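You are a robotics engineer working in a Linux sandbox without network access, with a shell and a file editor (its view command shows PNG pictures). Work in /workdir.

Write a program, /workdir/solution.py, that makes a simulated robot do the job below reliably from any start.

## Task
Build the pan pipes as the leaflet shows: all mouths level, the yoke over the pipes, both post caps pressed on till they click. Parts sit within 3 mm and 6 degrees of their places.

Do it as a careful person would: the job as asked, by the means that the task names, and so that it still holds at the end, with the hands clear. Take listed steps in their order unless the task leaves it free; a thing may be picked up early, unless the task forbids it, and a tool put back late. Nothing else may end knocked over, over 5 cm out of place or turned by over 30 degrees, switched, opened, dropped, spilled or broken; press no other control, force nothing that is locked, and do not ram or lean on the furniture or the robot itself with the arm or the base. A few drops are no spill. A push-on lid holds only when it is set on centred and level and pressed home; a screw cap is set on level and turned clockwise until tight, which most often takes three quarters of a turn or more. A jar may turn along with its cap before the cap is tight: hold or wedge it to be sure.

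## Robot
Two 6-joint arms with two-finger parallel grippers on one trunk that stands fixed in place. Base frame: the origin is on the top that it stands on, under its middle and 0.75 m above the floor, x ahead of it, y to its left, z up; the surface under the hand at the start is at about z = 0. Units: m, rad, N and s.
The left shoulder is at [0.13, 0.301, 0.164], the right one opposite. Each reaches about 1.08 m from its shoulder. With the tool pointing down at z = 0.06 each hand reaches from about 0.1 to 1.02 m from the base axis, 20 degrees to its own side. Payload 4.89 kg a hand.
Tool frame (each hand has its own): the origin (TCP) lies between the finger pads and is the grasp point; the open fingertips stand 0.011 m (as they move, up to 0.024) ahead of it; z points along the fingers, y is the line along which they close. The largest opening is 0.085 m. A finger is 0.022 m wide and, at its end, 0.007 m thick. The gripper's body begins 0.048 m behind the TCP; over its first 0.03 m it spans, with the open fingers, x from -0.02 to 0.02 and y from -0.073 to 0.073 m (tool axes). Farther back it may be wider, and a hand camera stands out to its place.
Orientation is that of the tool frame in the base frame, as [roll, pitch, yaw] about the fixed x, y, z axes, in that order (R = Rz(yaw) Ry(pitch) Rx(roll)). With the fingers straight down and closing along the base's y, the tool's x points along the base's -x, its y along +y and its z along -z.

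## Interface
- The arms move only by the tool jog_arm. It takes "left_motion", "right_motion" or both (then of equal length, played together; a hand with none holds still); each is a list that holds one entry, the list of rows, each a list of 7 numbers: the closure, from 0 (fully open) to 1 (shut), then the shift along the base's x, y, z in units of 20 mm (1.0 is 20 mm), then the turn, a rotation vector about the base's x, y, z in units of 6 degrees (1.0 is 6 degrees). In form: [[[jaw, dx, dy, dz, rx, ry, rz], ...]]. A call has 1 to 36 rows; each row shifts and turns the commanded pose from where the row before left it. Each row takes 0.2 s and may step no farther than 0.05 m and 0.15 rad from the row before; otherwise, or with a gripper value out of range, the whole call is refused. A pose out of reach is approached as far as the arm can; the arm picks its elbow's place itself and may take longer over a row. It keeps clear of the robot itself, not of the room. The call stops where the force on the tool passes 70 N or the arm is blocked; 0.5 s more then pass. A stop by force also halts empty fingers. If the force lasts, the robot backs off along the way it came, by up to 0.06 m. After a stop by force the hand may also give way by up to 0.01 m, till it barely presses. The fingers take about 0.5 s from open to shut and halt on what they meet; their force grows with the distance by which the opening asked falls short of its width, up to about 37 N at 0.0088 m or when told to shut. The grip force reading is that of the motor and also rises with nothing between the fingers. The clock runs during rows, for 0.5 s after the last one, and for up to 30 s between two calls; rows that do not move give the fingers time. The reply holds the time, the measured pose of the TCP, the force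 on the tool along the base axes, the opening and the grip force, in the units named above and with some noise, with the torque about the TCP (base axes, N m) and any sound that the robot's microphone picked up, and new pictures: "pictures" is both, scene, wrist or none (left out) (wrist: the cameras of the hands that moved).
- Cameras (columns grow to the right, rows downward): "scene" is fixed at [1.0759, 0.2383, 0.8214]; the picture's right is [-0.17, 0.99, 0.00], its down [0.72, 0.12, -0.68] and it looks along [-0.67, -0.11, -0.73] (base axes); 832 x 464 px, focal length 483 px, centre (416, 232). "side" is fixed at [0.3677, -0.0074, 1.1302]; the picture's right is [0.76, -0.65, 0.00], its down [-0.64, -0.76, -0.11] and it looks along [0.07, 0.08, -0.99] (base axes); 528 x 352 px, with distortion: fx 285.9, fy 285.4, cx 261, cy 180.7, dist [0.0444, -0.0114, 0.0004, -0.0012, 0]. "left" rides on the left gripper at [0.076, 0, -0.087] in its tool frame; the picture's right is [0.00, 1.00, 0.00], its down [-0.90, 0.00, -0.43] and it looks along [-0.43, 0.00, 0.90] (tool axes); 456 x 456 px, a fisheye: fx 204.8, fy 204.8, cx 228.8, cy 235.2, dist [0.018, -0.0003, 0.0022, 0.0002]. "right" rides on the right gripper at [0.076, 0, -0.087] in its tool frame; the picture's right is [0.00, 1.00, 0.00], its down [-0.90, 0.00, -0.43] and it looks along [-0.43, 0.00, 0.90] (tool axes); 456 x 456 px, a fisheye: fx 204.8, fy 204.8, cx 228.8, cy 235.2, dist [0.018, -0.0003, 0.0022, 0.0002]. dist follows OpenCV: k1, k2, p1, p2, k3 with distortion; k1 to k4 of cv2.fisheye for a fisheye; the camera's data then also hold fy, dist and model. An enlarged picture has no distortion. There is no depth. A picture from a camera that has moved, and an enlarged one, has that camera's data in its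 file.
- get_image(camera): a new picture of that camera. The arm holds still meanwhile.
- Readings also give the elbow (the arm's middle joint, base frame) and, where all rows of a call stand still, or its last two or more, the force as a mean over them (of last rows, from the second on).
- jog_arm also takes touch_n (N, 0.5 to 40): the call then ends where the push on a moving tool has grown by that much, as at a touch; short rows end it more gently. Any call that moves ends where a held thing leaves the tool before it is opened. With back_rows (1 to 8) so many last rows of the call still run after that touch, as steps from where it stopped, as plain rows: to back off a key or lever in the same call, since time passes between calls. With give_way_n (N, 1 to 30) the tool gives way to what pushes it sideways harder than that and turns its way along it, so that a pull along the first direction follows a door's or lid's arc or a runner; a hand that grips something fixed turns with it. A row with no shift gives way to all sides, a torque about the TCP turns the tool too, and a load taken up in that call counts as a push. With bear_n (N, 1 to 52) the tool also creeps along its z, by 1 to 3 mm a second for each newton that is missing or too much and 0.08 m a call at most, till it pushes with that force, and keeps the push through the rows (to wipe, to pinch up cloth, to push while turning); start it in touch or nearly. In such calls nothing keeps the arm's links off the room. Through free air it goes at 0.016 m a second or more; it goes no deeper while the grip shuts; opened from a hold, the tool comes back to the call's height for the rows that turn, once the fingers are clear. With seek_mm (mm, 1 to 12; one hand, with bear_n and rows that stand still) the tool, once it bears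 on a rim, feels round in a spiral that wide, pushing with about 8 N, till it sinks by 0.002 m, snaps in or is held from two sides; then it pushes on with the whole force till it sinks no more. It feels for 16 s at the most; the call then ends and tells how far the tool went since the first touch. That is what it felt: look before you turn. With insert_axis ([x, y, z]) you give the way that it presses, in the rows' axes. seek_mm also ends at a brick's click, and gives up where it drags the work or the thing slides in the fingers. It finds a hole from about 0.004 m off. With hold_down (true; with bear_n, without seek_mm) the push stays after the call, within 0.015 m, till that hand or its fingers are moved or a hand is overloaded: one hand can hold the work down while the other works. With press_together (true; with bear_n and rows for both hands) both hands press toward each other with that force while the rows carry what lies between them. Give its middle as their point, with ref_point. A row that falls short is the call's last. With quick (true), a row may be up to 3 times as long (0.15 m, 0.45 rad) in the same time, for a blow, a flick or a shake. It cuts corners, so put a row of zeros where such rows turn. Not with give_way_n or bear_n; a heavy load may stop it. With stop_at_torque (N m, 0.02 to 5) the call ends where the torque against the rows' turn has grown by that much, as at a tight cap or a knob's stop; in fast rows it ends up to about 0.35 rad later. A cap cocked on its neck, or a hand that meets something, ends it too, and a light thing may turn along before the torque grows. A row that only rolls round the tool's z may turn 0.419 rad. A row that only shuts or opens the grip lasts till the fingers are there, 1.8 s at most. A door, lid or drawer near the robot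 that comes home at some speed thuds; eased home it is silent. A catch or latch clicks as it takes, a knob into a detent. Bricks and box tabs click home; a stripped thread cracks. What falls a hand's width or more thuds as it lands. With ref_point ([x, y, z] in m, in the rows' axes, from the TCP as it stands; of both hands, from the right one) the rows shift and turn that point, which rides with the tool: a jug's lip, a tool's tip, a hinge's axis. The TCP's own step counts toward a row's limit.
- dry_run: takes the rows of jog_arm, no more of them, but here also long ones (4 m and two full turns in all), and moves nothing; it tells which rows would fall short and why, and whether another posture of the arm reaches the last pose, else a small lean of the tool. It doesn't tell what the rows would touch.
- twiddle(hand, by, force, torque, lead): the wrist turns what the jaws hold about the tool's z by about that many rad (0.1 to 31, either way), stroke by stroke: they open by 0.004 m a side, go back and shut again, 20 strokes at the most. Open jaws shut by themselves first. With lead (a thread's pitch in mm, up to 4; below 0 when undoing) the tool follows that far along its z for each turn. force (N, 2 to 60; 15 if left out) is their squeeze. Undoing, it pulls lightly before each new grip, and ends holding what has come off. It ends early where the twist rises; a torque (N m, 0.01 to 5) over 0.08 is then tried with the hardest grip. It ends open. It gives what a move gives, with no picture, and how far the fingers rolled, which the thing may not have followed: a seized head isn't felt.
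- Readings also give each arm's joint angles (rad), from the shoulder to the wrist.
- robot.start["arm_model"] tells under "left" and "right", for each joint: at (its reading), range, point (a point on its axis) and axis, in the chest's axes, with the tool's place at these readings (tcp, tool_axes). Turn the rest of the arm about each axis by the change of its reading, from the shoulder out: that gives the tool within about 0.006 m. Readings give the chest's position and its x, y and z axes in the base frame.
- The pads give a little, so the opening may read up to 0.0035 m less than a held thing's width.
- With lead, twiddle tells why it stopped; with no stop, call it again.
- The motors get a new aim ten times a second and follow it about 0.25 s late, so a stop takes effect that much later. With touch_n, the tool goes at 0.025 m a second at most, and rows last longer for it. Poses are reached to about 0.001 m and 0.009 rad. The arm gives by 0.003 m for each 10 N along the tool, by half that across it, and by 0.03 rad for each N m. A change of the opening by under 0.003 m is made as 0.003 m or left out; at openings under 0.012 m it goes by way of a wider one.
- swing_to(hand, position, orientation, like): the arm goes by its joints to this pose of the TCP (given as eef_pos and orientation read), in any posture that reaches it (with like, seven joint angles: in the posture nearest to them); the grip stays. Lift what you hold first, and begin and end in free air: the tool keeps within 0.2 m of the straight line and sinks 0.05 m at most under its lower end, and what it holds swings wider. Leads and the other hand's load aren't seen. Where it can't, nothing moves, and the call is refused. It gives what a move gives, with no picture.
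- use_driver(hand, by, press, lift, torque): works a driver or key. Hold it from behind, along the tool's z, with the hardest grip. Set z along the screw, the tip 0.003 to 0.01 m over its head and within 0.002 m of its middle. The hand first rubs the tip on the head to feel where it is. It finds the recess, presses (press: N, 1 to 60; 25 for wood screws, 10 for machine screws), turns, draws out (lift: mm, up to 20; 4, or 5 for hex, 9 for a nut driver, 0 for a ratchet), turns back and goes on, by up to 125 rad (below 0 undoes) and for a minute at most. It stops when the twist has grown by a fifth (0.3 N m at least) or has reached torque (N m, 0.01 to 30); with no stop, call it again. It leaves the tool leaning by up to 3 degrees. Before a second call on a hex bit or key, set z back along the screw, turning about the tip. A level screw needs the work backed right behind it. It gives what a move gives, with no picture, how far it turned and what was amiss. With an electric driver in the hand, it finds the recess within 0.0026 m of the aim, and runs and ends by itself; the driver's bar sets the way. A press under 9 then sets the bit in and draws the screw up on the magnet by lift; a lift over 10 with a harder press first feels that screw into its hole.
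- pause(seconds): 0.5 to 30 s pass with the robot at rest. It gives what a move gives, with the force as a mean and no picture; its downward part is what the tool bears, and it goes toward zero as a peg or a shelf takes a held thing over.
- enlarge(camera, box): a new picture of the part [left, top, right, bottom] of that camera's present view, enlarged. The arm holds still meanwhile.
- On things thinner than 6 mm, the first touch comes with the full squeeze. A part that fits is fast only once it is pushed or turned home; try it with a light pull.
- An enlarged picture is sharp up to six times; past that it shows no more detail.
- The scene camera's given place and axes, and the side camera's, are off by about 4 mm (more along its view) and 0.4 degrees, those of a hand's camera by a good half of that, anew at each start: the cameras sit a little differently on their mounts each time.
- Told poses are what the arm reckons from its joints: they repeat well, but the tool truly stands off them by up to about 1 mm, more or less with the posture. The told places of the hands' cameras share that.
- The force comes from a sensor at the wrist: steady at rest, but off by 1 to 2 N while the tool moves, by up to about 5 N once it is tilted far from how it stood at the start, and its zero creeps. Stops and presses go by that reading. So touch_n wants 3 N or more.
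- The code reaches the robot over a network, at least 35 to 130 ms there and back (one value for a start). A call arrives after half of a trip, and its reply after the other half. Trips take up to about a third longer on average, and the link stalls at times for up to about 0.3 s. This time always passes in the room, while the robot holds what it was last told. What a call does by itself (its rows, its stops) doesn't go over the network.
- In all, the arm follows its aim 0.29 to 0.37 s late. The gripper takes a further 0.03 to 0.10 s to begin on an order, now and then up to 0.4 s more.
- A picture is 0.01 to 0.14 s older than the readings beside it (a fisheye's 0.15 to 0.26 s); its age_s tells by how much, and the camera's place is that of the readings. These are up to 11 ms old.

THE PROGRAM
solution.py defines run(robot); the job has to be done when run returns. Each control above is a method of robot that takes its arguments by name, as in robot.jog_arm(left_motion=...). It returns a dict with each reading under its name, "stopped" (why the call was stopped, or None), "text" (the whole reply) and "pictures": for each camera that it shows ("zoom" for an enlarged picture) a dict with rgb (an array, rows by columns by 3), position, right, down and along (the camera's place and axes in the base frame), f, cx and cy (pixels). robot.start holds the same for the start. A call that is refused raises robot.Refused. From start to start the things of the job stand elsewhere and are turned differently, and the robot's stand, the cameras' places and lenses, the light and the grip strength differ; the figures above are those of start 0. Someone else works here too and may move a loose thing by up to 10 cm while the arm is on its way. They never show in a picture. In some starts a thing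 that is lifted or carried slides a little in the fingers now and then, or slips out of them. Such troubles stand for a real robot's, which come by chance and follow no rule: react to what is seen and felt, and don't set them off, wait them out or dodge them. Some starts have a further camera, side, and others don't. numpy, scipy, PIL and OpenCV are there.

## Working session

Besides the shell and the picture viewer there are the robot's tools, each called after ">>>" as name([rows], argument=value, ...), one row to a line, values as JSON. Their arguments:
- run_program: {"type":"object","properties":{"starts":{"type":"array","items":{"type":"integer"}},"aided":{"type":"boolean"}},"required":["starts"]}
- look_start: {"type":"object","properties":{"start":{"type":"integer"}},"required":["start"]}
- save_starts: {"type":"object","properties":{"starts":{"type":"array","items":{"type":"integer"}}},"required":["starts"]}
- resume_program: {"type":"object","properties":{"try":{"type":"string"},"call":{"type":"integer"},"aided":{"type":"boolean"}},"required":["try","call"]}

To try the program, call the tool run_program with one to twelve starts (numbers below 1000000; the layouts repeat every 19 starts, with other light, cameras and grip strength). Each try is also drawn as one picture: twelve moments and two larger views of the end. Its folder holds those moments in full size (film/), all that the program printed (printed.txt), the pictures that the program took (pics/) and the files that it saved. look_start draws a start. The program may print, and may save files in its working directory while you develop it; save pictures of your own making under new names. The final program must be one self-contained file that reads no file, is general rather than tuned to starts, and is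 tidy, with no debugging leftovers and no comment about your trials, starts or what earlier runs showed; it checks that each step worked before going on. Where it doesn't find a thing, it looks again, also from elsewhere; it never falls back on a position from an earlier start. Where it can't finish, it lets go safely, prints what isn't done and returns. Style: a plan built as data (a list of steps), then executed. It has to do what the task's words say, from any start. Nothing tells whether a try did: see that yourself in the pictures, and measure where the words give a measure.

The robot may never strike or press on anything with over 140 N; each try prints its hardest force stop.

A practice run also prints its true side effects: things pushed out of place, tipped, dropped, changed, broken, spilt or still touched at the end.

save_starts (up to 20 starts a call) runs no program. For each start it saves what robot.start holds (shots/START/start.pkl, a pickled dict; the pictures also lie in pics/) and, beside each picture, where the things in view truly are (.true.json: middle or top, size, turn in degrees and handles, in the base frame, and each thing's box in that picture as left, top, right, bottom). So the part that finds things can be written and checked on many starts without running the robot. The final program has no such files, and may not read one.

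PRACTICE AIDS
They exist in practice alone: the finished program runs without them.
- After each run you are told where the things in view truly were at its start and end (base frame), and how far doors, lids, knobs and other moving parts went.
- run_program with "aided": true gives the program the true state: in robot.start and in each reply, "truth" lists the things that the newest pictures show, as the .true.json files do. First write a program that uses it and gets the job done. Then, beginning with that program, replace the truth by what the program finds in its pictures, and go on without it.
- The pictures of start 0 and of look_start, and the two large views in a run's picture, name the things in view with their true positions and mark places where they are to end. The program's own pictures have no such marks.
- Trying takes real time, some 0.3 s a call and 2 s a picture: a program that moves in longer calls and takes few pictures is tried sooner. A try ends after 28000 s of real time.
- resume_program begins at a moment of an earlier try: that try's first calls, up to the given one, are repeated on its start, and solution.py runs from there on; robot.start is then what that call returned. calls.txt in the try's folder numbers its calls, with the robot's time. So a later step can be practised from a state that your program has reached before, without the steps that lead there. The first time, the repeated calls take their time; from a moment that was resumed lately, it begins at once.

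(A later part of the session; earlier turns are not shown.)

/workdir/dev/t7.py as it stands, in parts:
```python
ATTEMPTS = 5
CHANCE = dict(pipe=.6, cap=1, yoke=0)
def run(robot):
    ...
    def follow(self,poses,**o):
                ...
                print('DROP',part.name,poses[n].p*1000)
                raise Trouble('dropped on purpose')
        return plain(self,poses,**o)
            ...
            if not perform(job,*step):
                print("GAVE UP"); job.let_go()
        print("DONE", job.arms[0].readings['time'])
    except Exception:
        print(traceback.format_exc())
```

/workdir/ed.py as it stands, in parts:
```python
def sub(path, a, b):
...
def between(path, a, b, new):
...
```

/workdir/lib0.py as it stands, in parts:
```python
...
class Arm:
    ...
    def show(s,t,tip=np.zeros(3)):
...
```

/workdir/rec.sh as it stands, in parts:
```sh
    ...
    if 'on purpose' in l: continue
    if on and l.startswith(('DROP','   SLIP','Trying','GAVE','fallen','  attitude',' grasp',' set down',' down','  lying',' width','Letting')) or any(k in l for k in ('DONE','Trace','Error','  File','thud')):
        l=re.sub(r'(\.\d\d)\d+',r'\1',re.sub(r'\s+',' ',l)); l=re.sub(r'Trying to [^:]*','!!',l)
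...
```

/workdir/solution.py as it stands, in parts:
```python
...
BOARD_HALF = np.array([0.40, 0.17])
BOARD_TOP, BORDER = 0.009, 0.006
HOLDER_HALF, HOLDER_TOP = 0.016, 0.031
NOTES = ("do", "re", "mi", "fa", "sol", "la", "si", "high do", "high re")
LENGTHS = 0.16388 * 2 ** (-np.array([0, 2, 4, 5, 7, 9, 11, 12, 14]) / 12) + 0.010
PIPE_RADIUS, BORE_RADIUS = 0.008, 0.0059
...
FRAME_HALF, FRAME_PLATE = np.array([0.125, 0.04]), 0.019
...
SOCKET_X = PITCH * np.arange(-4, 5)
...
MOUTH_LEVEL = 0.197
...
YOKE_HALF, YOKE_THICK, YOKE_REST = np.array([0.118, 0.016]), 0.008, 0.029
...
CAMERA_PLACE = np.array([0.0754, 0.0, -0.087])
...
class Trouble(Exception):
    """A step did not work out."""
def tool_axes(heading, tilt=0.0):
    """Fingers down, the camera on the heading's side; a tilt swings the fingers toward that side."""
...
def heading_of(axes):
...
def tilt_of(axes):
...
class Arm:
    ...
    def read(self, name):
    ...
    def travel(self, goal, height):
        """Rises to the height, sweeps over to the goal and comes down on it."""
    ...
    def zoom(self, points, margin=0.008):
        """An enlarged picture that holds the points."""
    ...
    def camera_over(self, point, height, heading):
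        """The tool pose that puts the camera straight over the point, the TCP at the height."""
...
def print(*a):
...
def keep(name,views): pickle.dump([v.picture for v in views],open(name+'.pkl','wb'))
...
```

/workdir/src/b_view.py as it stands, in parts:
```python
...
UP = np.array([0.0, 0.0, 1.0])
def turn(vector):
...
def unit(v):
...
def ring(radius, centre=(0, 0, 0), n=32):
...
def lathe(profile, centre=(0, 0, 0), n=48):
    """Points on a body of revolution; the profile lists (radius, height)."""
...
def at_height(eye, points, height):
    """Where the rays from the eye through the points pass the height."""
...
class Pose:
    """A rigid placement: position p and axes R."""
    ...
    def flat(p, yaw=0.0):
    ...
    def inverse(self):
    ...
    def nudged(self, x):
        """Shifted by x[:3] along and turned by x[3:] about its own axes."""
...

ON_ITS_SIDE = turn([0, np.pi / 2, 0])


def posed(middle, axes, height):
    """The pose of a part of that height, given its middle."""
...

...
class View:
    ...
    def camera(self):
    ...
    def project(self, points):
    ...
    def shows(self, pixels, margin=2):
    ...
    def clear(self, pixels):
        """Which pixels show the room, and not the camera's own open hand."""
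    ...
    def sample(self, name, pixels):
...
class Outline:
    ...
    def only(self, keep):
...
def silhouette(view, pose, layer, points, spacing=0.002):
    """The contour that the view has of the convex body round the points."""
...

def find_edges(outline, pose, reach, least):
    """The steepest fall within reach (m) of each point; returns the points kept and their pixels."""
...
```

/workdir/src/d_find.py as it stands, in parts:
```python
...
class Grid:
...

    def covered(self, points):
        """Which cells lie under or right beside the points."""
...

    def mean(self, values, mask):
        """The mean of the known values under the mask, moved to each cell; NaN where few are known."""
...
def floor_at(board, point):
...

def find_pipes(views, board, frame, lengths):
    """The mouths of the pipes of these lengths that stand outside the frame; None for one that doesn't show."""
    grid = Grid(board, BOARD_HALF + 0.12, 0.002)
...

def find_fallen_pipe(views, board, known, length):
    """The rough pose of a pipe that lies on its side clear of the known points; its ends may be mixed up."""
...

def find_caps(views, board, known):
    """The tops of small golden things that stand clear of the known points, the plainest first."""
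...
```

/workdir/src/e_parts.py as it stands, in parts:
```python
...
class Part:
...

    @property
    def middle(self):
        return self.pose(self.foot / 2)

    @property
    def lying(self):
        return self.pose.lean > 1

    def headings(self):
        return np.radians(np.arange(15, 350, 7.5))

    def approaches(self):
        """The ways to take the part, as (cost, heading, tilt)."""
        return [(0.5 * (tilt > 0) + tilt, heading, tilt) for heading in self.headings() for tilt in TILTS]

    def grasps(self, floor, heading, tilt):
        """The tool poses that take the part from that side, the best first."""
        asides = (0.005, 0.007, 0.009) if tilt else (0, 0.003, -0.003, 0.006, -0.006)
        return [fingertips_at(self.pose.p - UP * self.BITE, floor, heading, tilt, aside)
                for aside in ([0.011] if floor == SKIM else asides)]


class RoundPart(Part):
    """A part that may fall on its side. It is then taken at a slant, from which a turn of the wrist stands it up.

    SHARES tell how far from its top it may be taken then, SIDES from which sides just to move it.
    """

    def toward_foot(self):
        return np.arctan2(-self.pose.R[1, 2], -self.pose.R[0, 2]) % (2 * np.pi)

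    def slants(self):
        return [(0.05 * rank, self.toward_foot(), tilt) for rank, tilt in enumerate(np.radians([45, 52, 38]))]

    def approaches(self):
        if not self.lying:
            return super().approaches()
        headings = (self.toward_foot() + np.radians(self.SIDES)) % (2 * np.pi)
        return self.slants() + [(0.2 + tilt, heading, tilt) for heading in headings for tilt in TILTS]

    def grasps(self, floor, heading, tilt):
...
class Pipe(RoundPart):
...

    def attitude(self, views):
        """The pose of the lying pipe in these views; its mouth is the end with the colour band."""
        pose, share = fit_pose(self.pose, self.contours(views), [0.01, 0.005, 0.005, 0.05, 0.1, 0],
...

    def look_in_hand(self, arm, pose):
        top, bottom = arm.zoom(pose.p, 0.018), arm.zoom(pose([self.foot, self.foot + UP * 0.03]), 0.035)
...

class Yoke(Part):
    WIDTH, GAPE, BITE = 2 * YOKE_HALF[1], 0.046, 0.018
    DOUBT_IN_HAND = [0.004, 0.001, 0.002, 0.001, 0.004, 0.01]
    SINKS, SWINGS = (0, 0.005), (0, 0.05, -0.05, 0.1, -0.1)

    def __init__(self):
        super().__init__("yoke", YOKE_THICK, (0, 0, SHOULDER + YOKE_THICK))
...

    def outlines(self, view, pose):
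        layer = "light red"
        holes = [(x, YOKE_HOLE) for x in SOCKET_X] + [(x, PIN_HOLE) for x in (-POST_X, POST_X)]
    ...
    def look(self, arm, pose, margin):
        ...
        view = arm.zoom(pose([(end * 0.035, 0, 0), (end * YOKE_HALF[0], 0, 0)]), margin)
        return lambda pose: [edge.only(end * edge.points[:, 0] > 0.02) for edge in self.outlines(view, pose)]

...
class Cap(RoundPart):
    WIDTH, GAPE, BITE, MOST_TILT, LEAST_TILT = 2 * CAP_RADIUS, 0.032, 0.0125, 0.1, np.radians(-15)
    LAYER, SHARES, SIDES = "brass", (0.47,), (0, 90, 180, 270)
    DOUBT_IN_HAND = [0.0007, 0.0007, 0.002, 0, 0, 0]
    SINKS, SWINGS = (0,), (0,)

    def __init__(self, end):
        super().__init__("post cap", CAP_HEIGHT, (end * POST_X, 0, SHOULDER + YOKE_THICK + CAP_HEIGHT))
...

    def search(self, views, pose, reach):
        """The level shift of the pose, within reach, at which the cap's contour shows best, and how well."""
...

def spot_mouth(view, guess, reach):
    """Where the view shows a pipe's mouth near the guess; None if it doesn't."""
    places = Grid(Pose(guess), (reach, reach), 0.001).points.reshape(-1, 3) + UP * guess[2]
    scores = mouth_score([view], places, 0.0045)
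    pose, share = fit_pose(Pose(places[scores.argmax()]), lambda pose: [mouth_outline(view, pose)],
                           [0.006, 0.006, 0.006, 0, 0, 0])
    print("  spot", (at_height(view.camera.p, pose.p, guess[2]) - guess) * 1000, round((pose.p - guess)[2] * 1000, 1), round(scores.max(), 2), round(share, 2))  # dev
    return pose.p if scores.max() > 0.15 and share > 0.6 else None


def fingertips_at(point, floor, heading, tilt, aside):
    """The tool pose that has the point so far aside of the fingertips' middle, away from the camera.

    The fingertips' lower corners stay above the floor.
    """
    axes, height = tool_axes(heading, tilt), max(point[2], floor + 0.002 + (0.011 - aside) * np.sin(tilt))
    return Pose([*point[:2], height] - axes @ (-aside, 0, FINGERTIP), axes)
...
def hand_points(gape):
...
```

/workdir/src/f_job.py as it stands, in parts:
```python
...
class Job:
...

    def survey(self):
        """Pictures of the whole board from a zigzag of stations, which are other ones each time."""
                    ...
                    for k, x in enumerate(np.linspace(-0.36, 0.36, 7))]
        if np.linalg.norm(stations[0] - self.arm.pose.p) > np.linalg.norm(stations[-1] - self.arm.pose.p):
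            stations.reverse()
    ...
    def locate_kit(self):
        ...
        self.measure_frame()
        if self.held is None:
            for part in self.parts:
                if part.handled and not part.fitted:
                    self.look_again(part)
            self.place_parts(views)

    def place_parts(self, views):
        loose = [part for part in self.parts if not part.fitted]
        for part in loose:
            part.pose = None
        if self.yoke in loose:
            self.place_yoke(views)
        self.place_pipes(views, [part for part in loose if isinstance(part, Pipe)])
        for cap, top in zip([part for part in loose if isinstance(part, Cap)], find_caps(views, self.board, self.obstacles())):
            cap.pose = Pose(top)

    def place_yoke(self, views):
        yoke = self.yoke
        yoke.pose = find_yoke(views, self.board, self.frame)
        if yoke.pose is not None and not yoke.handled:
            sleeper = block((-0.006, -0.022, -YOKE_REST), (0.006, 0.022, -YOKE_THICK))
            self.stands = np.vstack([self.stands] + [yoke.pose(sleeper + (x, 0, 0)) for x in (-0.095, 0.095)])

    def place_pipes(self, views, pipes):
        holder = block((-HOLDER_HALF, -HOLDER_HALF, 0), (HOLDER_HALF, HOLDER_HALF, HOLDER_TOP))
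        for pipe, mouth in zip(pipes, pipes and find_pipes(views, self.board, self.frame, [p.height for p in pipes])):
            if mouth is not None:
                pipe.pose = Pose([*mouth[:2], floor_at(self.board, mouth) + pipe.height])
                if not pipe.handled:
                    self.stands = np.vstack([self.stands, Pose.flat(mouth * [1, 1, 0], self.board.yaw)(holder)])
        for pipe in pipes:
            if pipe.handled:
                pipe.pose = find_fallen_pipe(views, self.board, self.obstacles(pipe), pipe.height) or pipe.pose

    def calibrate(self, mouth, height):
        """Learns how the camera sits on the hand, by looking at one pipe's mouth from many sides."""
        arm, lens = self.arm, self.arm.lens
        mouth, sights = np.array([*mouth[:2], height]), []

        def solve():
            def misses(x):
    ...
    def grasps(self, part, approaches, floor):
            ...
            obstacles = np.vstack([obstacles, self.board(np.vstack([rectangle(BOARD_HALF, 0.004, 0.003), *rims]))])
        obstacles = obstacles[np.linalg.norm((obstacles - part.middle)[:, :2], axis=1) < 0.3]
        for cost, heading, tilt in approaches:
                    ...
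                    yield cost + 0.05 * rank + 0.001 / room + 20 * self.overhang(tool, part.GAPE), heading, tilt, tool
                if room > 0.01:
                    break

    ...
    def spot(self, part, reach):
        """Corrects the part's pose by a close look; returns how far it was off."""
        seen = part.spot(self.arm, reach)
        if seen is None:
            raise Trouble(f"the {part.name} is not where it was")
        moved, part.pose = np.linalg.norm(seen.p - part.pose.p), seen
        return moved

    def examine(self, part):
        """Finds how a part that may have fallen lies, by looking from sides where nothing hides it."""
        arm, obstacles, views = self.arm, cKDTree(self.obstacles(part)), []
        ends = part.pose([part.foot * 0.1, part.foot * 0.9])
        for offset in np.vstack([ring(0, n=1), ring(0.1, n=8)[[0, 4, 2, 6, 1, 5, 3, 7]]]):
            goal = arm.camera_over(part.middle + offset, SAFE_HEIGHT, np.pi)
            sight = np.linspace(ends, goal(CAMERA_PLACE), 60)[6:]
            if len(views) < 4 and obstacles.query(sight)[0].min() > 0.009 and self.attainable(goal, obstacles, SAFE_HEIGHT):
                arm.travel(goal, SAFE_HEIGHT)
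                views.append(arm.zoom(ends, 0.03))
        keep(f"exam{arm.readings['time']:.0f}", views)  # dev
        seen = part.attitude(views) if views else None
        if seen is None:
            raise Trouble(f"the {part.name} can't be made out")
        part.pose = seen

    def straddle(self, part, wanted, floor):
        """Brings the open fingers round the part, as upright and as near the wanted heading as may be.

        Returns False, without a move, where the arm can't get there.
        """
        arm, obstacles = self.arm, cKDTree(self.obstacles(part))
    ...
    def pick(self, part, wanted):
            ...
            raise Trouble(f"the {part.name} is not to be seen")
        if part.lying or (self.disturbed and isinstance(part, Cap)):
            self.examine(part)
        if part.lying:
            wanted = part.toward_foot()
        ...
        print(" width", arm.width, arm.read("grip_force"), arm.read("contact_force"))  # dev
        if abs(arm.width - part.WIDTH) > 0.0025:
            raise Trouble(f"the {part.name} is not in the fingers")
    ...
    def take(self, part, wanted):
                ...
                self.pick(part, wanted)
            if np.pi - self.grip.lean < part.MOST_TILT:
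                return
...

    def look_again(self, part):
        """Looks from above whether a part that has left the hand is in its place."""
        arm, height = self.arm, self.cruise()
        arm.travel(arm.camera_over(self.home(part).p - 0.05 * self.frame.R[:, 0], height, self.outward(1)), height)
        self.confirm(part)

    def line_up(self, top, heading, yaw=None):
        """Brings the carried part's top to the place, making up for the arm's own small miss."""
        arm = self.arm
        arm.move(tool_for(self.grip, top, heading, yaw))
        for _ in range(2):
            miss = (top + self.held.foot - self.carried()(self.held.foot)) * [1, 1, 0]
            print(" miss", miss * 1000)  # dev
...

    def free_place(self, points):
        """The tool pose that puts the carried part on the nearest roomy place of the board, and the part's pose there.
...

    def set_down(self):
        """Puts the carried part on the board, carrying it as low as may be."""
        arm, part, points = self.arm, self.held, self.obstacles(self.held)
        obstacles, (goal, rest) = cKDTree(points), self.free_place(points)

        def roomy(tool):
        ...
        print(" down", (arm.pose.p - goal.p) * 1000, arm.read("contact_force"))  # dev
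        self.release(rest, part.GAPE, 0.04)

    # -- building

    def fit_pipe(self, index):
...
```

View /workdir/v/t.png

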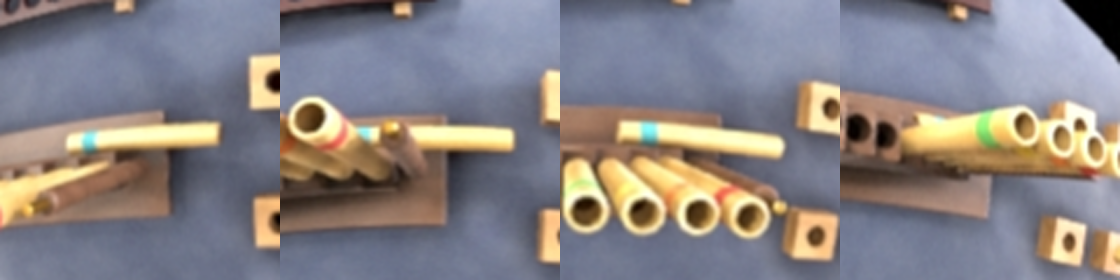

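```bash
cd /workdir && python3 - <<'E'
from ed import *
# --- geometry
between('b_view.py','ON_ITS_SIDE = ','def posed','''def leaning(yaw, lean):
    """Axes whose z leans toward the yaw; their y stays level."""
    return turn(UP * yaw) @ turn([0, lean, 0])


''')
sub('b_view.py','''def find_edges(''','''def in_sight(eye, points, obstacles):
    """Which of the points the obstacles, a tree of points, don't hide from the eye."""
    rays = points[:, None] + np.arange(0.006, 0.25, 0.004)[:, None] * unit(eye - points)[:, None]
    return np.isinf(obstacles.query(rays, distance_upper_bound=0.004)[0]).all(1)


def find_edges(''')
between('d_find.py','    def covered(','    def mean(','')
between('d_find.py','def find_fallen_pipe','def find_caps','''def stray_gold(view, known):
    """For each pixel: 1 if it is golden, -1 if it isn't, 0 if it shows the hand or one of the known points."""
    hidden, pixels = np.zeros(view.size[::-1], bool), view.project(known)
    hidden[tuple(pixels[view.shows(pixels)].round().astype(int).T[::-1])] = True
    hidden = ndimage.binary_dilation(hidden, np.ones((5, 5))) | ~view.clear(np.dstack(np.meshgrid(*map(np.arange, view.size))))
    return np.where(view.layer("gold") > 0.16, 1, -1) * ~hidden


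def find_fallen_pipe(views, board, known, length):
    """The rough pose of a pipe that lies or leans any way, clear of the known points; its ends may be mixed up."""
    signs = [stray_gold(view, known) for view in views]

    def support(points):
        votes = np.array([ndimage.map_coordinates(sign, np.moveaxis(view.project(points), -1, 0)[::-1], order=0)
                          for view, sign in zip(views, signs)], np.int8)
        return votes.sum(0) / (abs(votes).sum(0) + 2)

    places = Grid(board, BOARD_HALF + (0.12, 0.2), 0.006).points.reshape(-1, 3)
    layers = [places + UP * height for height in np.arange(0.008, 0.17, 0.006)]
    seeds = np.vstack([layer[support(layer) > 0.3] for layer in layers])
    pairs = cKDTree(seeds).query_pairs(length, output_type="ndarray")
    ends = seeds[pairs[np.linalg.norm(np.diff(seeds[pairs], axis=1)[:, 0], axis=1) > 0.03]]
    if not len(ends):
        return None
    ends, along = ends[::1 + len(ends) // 1500], np.linspace(-0.5, 0.5, 16)[:, None] * length
    axes = unit(ends[:, 1] - ends[:, 0])
    middles = ends.mean(1) + np.linspace(-0.3, 0.3, 9)[:, None, None] * length * axes
    scores = np.maximum(support(middles[..., None, :] + along * axes[:, None]), -0.3).mean(-1)
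    best = np.unravel_index(scores.argmax(), scores.shape)
    axis = axes[best[1]] * np.copysign(1, axes[best[1], 2])
    print("fallen", middles[best] * 1000, np.degrees([np.arctan2(axis[1], axis[0]), np.arccos(axis[2])]), round(scores.max(), 2), len(seeds))  # dev
    return posed(middles[best], leaning(np.arctan2(axis[1], axis[0]), np.arccos(axis[2])), length) if scores.max() > 0.2 else None


''')
sub('d_find.py','''def find_pipes(views, board, frame, lengths):
    """The mouths of the pipes of these lengths that stand outside the frame; None for one that doesn't show."""''','''def find_pipes(views, board, frame, lengths):
    """The mouths of the pipes of these lengths that stand outside the frame; None for one that doesn't show."""''')
between('e_parts.py','def spot_mouth','def fingertips_at','''def spot_mouth(view, guess, reach):
    """Where the view shows a pipe's mouth near the guess; None if it doesn't."""
    places = Grid(Pose(guess), (reach, reach), 0.001).points.reshape(-1, 3) + UP * guess[2]
    scores = mouth_score([view], places, 0.0045)
    for _ in range(4):
        if scores.max() > 0.12:
            place = places[scores.argmax()]
            pose, share = fit_pose(Pose(place), lambda pose: [mouth_outline(view, pose)], [0.006, 0.006, 0.006, 0, 0, 0])
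            print("  spot", (at_height(view.camera.p, pose.p, guess[2]) - guess) * 1000, round((pose.p - guess)[2] * 1000, 1), round(scores.max(), 2), round(share, 2))  # dev
            if share > 0.7 and abs(pose.p[2] - guess[2]) < 0.012:
                return pose.p
            scores[np.linalg.norm(places - place, axis=1) < 0.004] = 0
    return None


''')
between('e_parts.py','    @property\n    def lying','class Yoke','''    @property
    def askew(self):
        return False

    def headings(self):
        return np.radians(np.arange(15, 350, 7.5))

    def approaches(self):
        """The ways to take the part, as (cost, heading, tilt)."""
        return [(0.5 * (tilt > 0) + tilt, heading, tilt) for heading in self.headings() for tilt in TILTS]

    def grasps(self, floor, heading, tilt):
        """The tool poses that take the part from that side, the best first."""
        asides = (0.005, 0.007, 0.009) if tilt else (0, 0.003, -0.003, 0.006, -0.006)
        return [fingertips_at(self.pose.p - UP * self.BITE, floor, heading, tilt, aside)
                for aside in ([0.011] if floor == SKIM else asides)]

    def caught(self, views, home):
        """The pose at which the views show the part in its place or stuck above it; None if they don't."""
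        fits = [fit_pose(home.nudged(np.array([0, 0, rise, 0, pitch, 0])),
                         lambda pose: [edge for view in views for edge in self.marks(view, pose)],
                         [0.002, 0.002, 0.003, 0, 0.02 * (len(self.PITCHES) > 1), 0], (0.002, 0.001, 0.0007))
                for rise in self.RISES for pitch in self.PITCHES]
        pose, share = max(fits, key=lambda fit: fit[1])
        print("  caught", self.name, (pose.p - home.p) * 1000, round(np.degrees(pose.lean), 1), round(share, 2))  # dev
        return pose if share > self.LEAST_SHARE else None


def can_stand(grip):
    """Whether the wrist can turn a part upright that has these axes in the tool's."""
    return grip[2, 2] < -0.57 and abs(grip[1, 2]) < 0.15


class RoundPart(Part):
    """A part that may fall over. It is then taken at a slant, from which a turn of the wrist stands it up.

    SHARES tell how far from its top it may be taken then, SIDES from which sides.
    """

    @property
    def askew(self):
        return self.pose.lean > 0.06

    def toward_foot(self):
        return np.arctan2(-self.pose.R[1, 2], -self.pose.R[0, 2]) % (2 * np.pi)

    def approaches(self):
        if not self.askew:
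            return super().approaches()
        ways = []
        for side, tilt in itertools.product(np.radians(self.SIDES), [*TILTS, np.radians(52)]):
            heading = (self.toward_foot() + side) % (2 * np.pi)
            grip = tool_axes(heading, tilt).T @ self.pose.R
            from_underneath = side == 0 and tilt > self.pose.lean
            if grip[2, 2] < 0.8 and not from_underneath:
                cost = 0.2 * max(tilt, np.arccos(-grip[2, 2])) if can_stand(grip) else 0.4 + tilt
                ways.append((cost + 0.3 * abs(np.sin(2 * side)), heading, tilt))
        return ways

    def grasps(self, floor, heading, tilt):
        if not self.askew:
            return super().grasps(floor, heading, tilt)
        return [fingertips_at(self.pose(self.foot * share) - UP * depth, floor, heading, tilt, 0.014 * tilt)
                for share in self.SHARES for depth in (0.012, 0.006)]

    def contours(self, views, obstacles=None):
        """The part's contours in the views, as a function of its pose, without what the obstacles hide."""
        def outlines(pose):
            edges = [silhouette(view, pose, self.LAYER, self.shape) for view in views]
            return edges if obstacles is None else [
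                edge.only(in_sight(edge.view.camera.p, pose(edge.points), obstacles)) for edge in edges]

        return outlines

    def spot(self, arm, reach):
        if not self.askew:
            return self.spot_standing(arm, reach)
        view = arm.zoom(self.pose([(0, 0, 0), self.foot]), 0.02)
        _, share = fit_pose(self.pose, self.contours([view]), [0.0005] * 3 + [0] * 3, (0.002, 0.001), snug=0.001)
        print("  lying", round(share, 2))  # dev
        return self.pose if share > 0.25 else None


class Pipe(RoundPart):
    WIDTH, GAPE, BITE, MOST_TILT = 2 * PIPE_RADIUS, 0.038, 0.036, 0.1
    LAYER, SHARES, SIDES = "gold", (0.45, 0.35, 0.55, 0.25, 0.65, 0.15, 0.75, 0.85), (0, 180)
    DOUBT_IN_HAND = [0.003, 0.003, 0.003, 0.03, 0.03, 0]
    SINKS, SWINGS = (0, 0.006, 0.012, 0.018, -0.006), (0, 0.05, -0.05, 0.1, -0.1, 0.15, -0.15)
    RISES, PITCHES, LEAST_SHARE = np.arange(0, 0.022, 0.004), (0,), 0.75

    def __init__(self, index):
        super().__init__(f"{NOTES[index]} pipe", LENGTHS[index], (SOCKET_X[index], 0, MOUTH_LEVEL))
        self.body = column(PIPE_RADIUS, -self.height, 0)
        self.shape = lathe([(PIPE_RADIUS - 0.001, -self.height), (PIPE_RADIUS, 0.001 - self.height), (PIPE_RADIUS, 0)])

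    def marks(self, view, pose):
        return [mouth_outline(view, pose)]

    def spot_standing(self, arm, reach):
        view = arm.zoom(self.pose.p, reach + 0.01)
        seen = spot_mouth(view, self.pose.p, reach)
        if seen is None or abs(seen[2] - self.pose.p[2]) > 0.004:
            return None
        return Pose(at_height(view.camera.p, seen, self.pose.p[2]))

    def band(self, views, obstacles, pose):
        """How plainly the views show the colour band that is near the mouth."""
        steps = [0.0]
        for view in views:
            axis = pose(-UP * (np.array([0.006, 0.018, 0.031])[:, None] + np.linspace(-0.002, 0.002, 5))[..., None])
            across = np.cross(pose.R[:, 2], view.camera.p - pose.p)
            skin = axis + PIPE_RADIUS * unit(np.cross(across, pose.R[:, 2]))
            if in_sight(view.camera.p, skin[:, 2], obstacles).all():
                colours = np.array([view.sample(name, view.project(skin)).mean(1) for name in ("red", "gold")])
                steps.append(np.linalg.norm(np.diff(colours), axis=0).min())
        return np.median(steps[1:] or 0.02)

    def attitude(self, views, obstacles):
        """The fallen pipe's pose in these views, and the share of its contours that they bear out."""
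        pose, share = fit_pose(self.pose, self.contours(views, obstacles), [0.01, 0.01, 0.01, 0.1, 0.1, 0],
                               (0.012, 0.008, 0.005, 0.003, 0.002, 0.001), snug=0.0007)
        ends = [posed(pose(self.foot / 2), leaning(np.arctan2(z[1], z[0]), np.arccos(z[2])), self.height)
                for z in (pose.R[:, 2], -pose.R[:, 2])]
        print("  attitude", pose(self.foot / 2) * 1000, np.degrees(pose.lean), round(share, 2), [round(float(self.band(views, obstacles, e)), 3) for e in ends])  # dev
        return max(ends, key=lambda end: self.band(views, obstacles, end)), share

    def look_in_hand(self, arm, pose):
        top, bottom = arm.zoom(pose.p, 0.018), arm.zoom(pose([self.foot, self.foot + UP * 0.03]), 0.035)

        def outlines(pose):
            side = silhouette(bottom, pose, self.LAYER, self.shape)
            return [mouth_outline(top, pose), side.only(side.points[:, 2] < 0.04 - self.height)]

        return outlines


''')
sub('e_parts.py','''        steps = [0.0]
''','''        steps = []
''')
sub('e_parts.py','np.median(steps[1:] or 0.02)','np.median(steps or 0.02)')
sub('e_parts.py','''    SINKS, SWINGS = (0, 0.005), (0, 0.05, -0.05, 0.1, -0.1)
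''','''    SINKS, SWINGS = (0, 0.005), (0, 0.05, -0.05, 0.1, -0.1)
    RISES, PITCHES, LEAST_SHARE = (0, 0.004, 0.009, 0.017, 0.042), (0, 0.04, -0.04, 0.085, -0.085), 0.4
''')
sub('e_parts.py','''    def outlines(self, view, pose):
        layer = "light red"''','''    def marks(self, view, pose):
        layer = "light red"''')
sub('e_parts.py','for edge in self.outlines(view, pose)]','for edge in self.marks(view, pose)]')
sub('e_parts.py','''"brass", (0.47,), (0, 90, 180, 270)''','''"brass", (0.47,), np.arange(0, 360, 15)''')
sub('e_parts.py','''    SINKS, SWINGS = (0,), (0,)
''','''    SINKS, SWINGS = (0,), (0,)
    RISES, PITCHES, LEAST_SHARE = (0, 0.004, 0.008), (0,), 0.55
''')
sub('e_parts.py','''    def search(self, views''','''    def marks(self, view, pose):
        return [silhouette(view, pose, self.LAYER, self.shape)]

    def search(self, views''')
between('e_parts.py','''    def attitude(self, views):
        """The pose, standing''','    def look_in_hand','''    def attitude(self, views, obstacles):
        """The pose, standing or lying any way round, that fits these views best, and the share that they bear out."""
        fits = []
        for axes in [np.eye(3)] + [leaning(yaw, np.pi / 2) for yaw in np.radians(np.arange(0, 360, 15))]:
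            rough, _ = self.search(views, posed(self.middle, axes, self.height), 0.006)
            doubt = [0.001, 0.001, 0.001, 0.1 * (rough.lean > 1), 0, 0]
            fits.append(fit_pose(rough, self.contours(views, obstacles), doubt, (0.001, 0.0007), snug=0.0003))
        pose, share = max(fits, key=lambda fit: fit[1])  # dev
        print("  attitude", pose(self.foot / 2) * 1000, np.degrees(pose.lean), np.array([s for _, s in fits]) * 100 // 1)  # dev
        return max(fits, key=lambda fit: fit[1])

''')
# --- job
between('f_job.py','    def survey(','        if np.linalg.norm(stations[0]','''    def survey(self, lanes=(0, 0.075)):
        """Pictures of the whole board from a zigzag of stations on two lanes, which are other ones each time."""
        shift, height = 0.05 * np.sin(2 * self.surveys), max(0.28, self.cruise())
        stations = [self.board((x + shift, 0, 0)) + (lanes[(k + self.surveys) % 2], 0, 0)
                    for k, x in enumerate(np.linspace(-0.36, 0.36, 7))]
''')
between('f_job.py','''        if self.held is None:
            for part in self.parts:''','    def calibrate','''        if self.held is None:
            self.place_parts(views)

    def lost(self, kind):
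        return [part for part in self.parts if isinstance(part, kind) and not part.fitted and part.pose is None]

    def place_parts(self, views):
        """Finds the loose parts anew, but for the pipes that still stand where they were."""
        for part in self.parts:
            if part.handled and not part.fitted:
                self.look_again(part)
            elif not isinstance(part, Pipe):
                part.pose = None
        if self.lost(Yoke):
            self.place_yoke(views)
        if not all(pipe.handled for pipe in self.lost(Pipe)):
            self.place_standing_pipes(views)
        if self.lost(Pipe):
            self.place_fallen_pipes(views + self.survey((-0.125, 0.125)))
        for cap, top in zip(self.lost(Cap), find_caps(views, self.board, self.obstacles())):
            cap.pose = Pose(top)

    def place_yoke(self, views):
        yoke = self.yoke
        yoke.pose = find_yoke(views, self.board, self.frame)
        if yoke.pose is not None and not yoke.handled:
            sleeper = block((-0.006, -0.022, -YOKE_REST), (0.006, 0.022, -YOKE_THICK))
            self.stands = np.vstack([self.stands] + [yoke.pose(sleeper + (x, 0, 0)) for x in (-0.095, 0.095)])

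    def place_standing_pipes(self, views):
        holder = block((-HOLDER_HALF, -HOLDER_HALF, 0), (HOLDER_HALF, HOLDER_HALF, HOLDER_TOP))
        pipes = [pipe for pipe in self.pipes if not pipe.handled]
        for pipe, mouth in zip(pipes, find_pipes(views, self.board, self.frame, [pipe.height for pipe in pipes])):
            if pipe.pose is None and mouth is not None:
                pipe.pose = Pose([*mouth[:2], floor_at(self.board, mouth) + pipe.height])
                self.stands = np.vstack([self.stands, Pose.flat(mouth * [1, 1, 0], self.board.yaw)(holder)])

    def place_fallen_pipes(self, views):
        for pipe in self.lost(Pipe):
            known = self.obstacles()
            plate = (abs(self.frame.inverse()(known)) < (*FRAME_HALF + 0.001, FRAME_PLATE + 0.001)).all(1)
            pickle.dump(([v.picture for v in views], self.arm.lens.error, self.arm.lens.gain, self.board.p, self.board.R, known[~plate], pipe.name), open(f"fall{self.surveys}.pkl", "wb"))  # dev
            pipe.pose = find_fallen_pipe(views, self.board, known[~plate], pipe.height)
            if pipe.pose is not None:
                self.examine(pipe)

''')
sub('f_job.py','''        obstacles = obstacles[np.linalg.norm((obstacles - part.middle)''','''        if part.askew:
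            obstacles = np.vstack([obstacles, part.pose(part.body)])
        obstacles = obstacles[np.linalg.norm((obstacles - part.middle)''')
sub('f_job.py','''                if room > 0.01:
                    break''','''                if room > 0.007:
                    break''')
sub('f_job.py','''        seen = part.spot(self.arm, reach)
        if seen is None:
            raise Trouble(f"the {part.name} is not where it was")
        moved, part.pose = np.linalg.norm(seen.p - part.pose.p), seen
        return moved
''','''        before, part.pose = part.pose, part.spot(self.arm, reach)
        if part.pose is None:
            raise Trouble(f"the {part.name} is not where it was")
        return np.linalg.norm(part.pose.p - before.p)
''')
between('f_job.py','    def examine(','    def straddle','''    def examine(self, part):
        """Finds how a part that may have fallen lies, by looking from the sides where least hides it."""
        arm, obstacles, views = self.arm, cKDTree(self.obstacles(part)), []
        line = part.pose(np.linspace((0, 0, 0), part.foot, 9))
        stations = [arm.camera_over(part.middle + offset, SAFE_HEIGHT, np.pi)
                    for offset in [*ring(0.1, n=8)[[0, 4, 2, 6, 1, 5, 3, 7]], 0]]
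        for goal in sorted(stations, key=lambda goal: -in_sight(goal(CAMERA_PLACE), line + UP * 0.004, obstacles).sum()):
            near_board = (abs(self.board.inverse()(goal.p)[:2]) < BOARD_HALF + 0.13).all()
            if len(views) < 4 and near_board and self.attainable(goal, obstacles, SAFE_HEIGHT):
                arm.travel(goal, SAFE_HEIGHT)
                views.append(arm.zoom(line, 0.03))
        keep(f"exam{arm.readings['time']:.0f}", views)  # dev
        pose, share = part.attitude(views, obstacles) if views else (None, 0)
        if share < 0.4:
            part.pose = None
            raise Trouble(f"the {part.name} can't be made out")
        part.pose = pose
        if not part.askew:
            part.pose = Pose(pose.p)

''')
sub('f_job.py','''        if part.lying or (self.disturbed and isinstance(part, Cap)):
            self.examine(part)
        if part.lying:''','''        if self.disturbed and isinstance(part, Cap):
            self.examine(part)
        if part.askew:''')
sub('f_job.py','''if abs(arm.width - part.WIDTH) > 0.0025:''','''if not -0.003 < arm.width - part.WIDTH < 0.003 + 0.003 * part.askew:''')
between('f_job.py','    def look_again','    def line_up','''    def look_again(self, part):
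        """Looks from two sides whether a part that has left the hand is in its place, or stuck above it."""
        arm, home, views = self.arm, self.home(part), []
        top = home(part.body[part.body[:, 2] > -0.001])
        for aside in (-0.05, 0.05):
            arm.travel(arm.camera_over(home((0, aside, 0)), 0.3, self.outward(1)), 0.3)
            views.append(arm.zoom(np.vstack([top, top + UP * 0.02]), 0.012))
        keep(f"again{arm.readings['time']:.0f}", views)  # dev
        part.pose = part.caught(views, home)
        part.fitted = part.pose is not None and np.linalg.norm(part.pose(part.body) - home(part.body), axis=1).max() < 0.003

''')
between('f_job.py','    def free_place','    def set_down','''    def free_place(self, points, standing):
        """The tool pose that stands or lays the carried part on the nearest place where it can be taken well again.

        Returns it with the pose that the part will have, or None.
        """
        arm, part, obstacles = self.arm, self.held, cKDTree(points)
        tilt = max(tilt_of(leaning(0, 0 if standing else np.pi / 2) @ self.grip.R.T), part.LEAST_TILT)
        places = Grid(self.board, BOARD_HALF - 0.03, 0.02).points.reshape(-1, 3)
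        places = places[np.linalg.norm(places - arm.base, axis=1) > 0.29]
        cramp = np.maximum(0.05 - cKDTree(points[:, :2]).query(places[:, :2])[0], 0)
        headings = np.r_[heading_of(arm.pose.R), np.radians(np.arange(30, 350, 30))]
        costs = (np.linalg.norm(places - arm.pose.p, axis=1) + 20 * cramp)[:, None] + 0.1 * abs(headings - headings[0])

        def roomy(tool):
            return (tool(hand_points(part.GAPE))[:, 2].min() > BOARD_TOP and self.overhang(tool, part.GAPE) < 0.008
                    and clearance(tool, part.GAPE, points) > 0.01)

        for i, k in zip(*np.unravel_index(np.argsort(costs, None), costs.shape)):
            axes = tool_axes(headings[k], tilt)
            body = (Pose(R=axes) * self.grip)(part.body)
            goal = Pose(places[i] - [*body.mean(0)[:2], body[:, 2].min() - BOARD_TOP], axes)
            rest = goal * self.grip
            if (obstacles.query(rest(part.body))[0].min() < 0.015 or not roomy(goal)
                    or not all(floor_at(self.board, end) for end in (rest.p, rest(part.foot)))):
                continue
            part.pose = Pose.flat([*rest(part.foot)[:2], BOARD_TOP + part.height], rest.yaw) if standing else rest
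            again = part.grasps(BOARD_TOP, *((headings[k], 0) if standing else (part.toward_foot(), np.pi / 4)))[0]
            if roomy(again) and all(self.attainable(tool, obstacles, self.cruise()) for tool in (again, goal)):
                return goal, part.pose
        return None

''')
sub('f_job.py','''        obstacles, (goal, rest) = cKDTree(points), self.free_place(points)
''','''        found = (can_stand(self.grip.R) and self.free_place(points, True)) or (
            isinstance(part, RoundPart) and self.free_place(points, False))
        if not found:
            raise Trouble(f"there is no free place for the {part.name}")
        obstacles, (goal, rest) = cKDTree(points), found
''')
sub('f_job.py','''        self.release(rest, part.GAPE, 0.04)
''','''        self.release(rest, part.GAPE, 0.04)
        if part.askew and isinstance(part, Pipe):
            self.examine(part)
''')
sub('f_job.py','''            if np.pi - self.grip.lean < part.MOST_TILT:''','''            if np.pi - self.grip.lean < part.MOST_TILT and not part.askew:''')
E
python3 - <<'E'
s=open('/workdir/dev/t7.py').read()
s=s.replace("""                raise Trouble('dropped on purpose')""","""                robot.pause(seconds=2); seen=[]
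                for cam in ('scene','left'):
                    tr=robot.get_image(camera=cam).get('truth',[]); seen+=[t for t in (tr if isinstance(tr,list) else tr.get('things',[])) if t['name'].endswith(part.name)]
                for t in seen[:2 if 'cap' in part.name else 1]: print('DROP truth',np.array(t['centre'])*1000,t['tilt'])
                raise Trouble('dropped on purpose')""")
s=s.replace("""print("GAVE UP"); job.let_go()""","""print("GAVE UP"); job.let_go()
                for p in job.pipes:
                    if p.handled and not p.fitted: p.fitted=True""")
s=s.replace("ATTEMPTS = 5","ATTEMPTS = 4").replace("pipe=.6","pipe=.8")
open('/workdir/dev/t7.py','w').write(s)
E
sed -i "s/'fallen','  attitude'/'fallen','  caught','  attitude'/" rec.sh; ./build.sh dev/t7.py && python3 -m pyflakes solution.py 2>/dev/null | head; grep -n "lying\|ON_ITS_SIDE" src/*.py | cut -c1-140
```

```text
src/e_parts.py:150:        print("  lying", round(share, 2))  # dev
src/e_parts.py:278:        """The pose, standing or lying any way round, that fits these views best, and the share that they bear out."""
```

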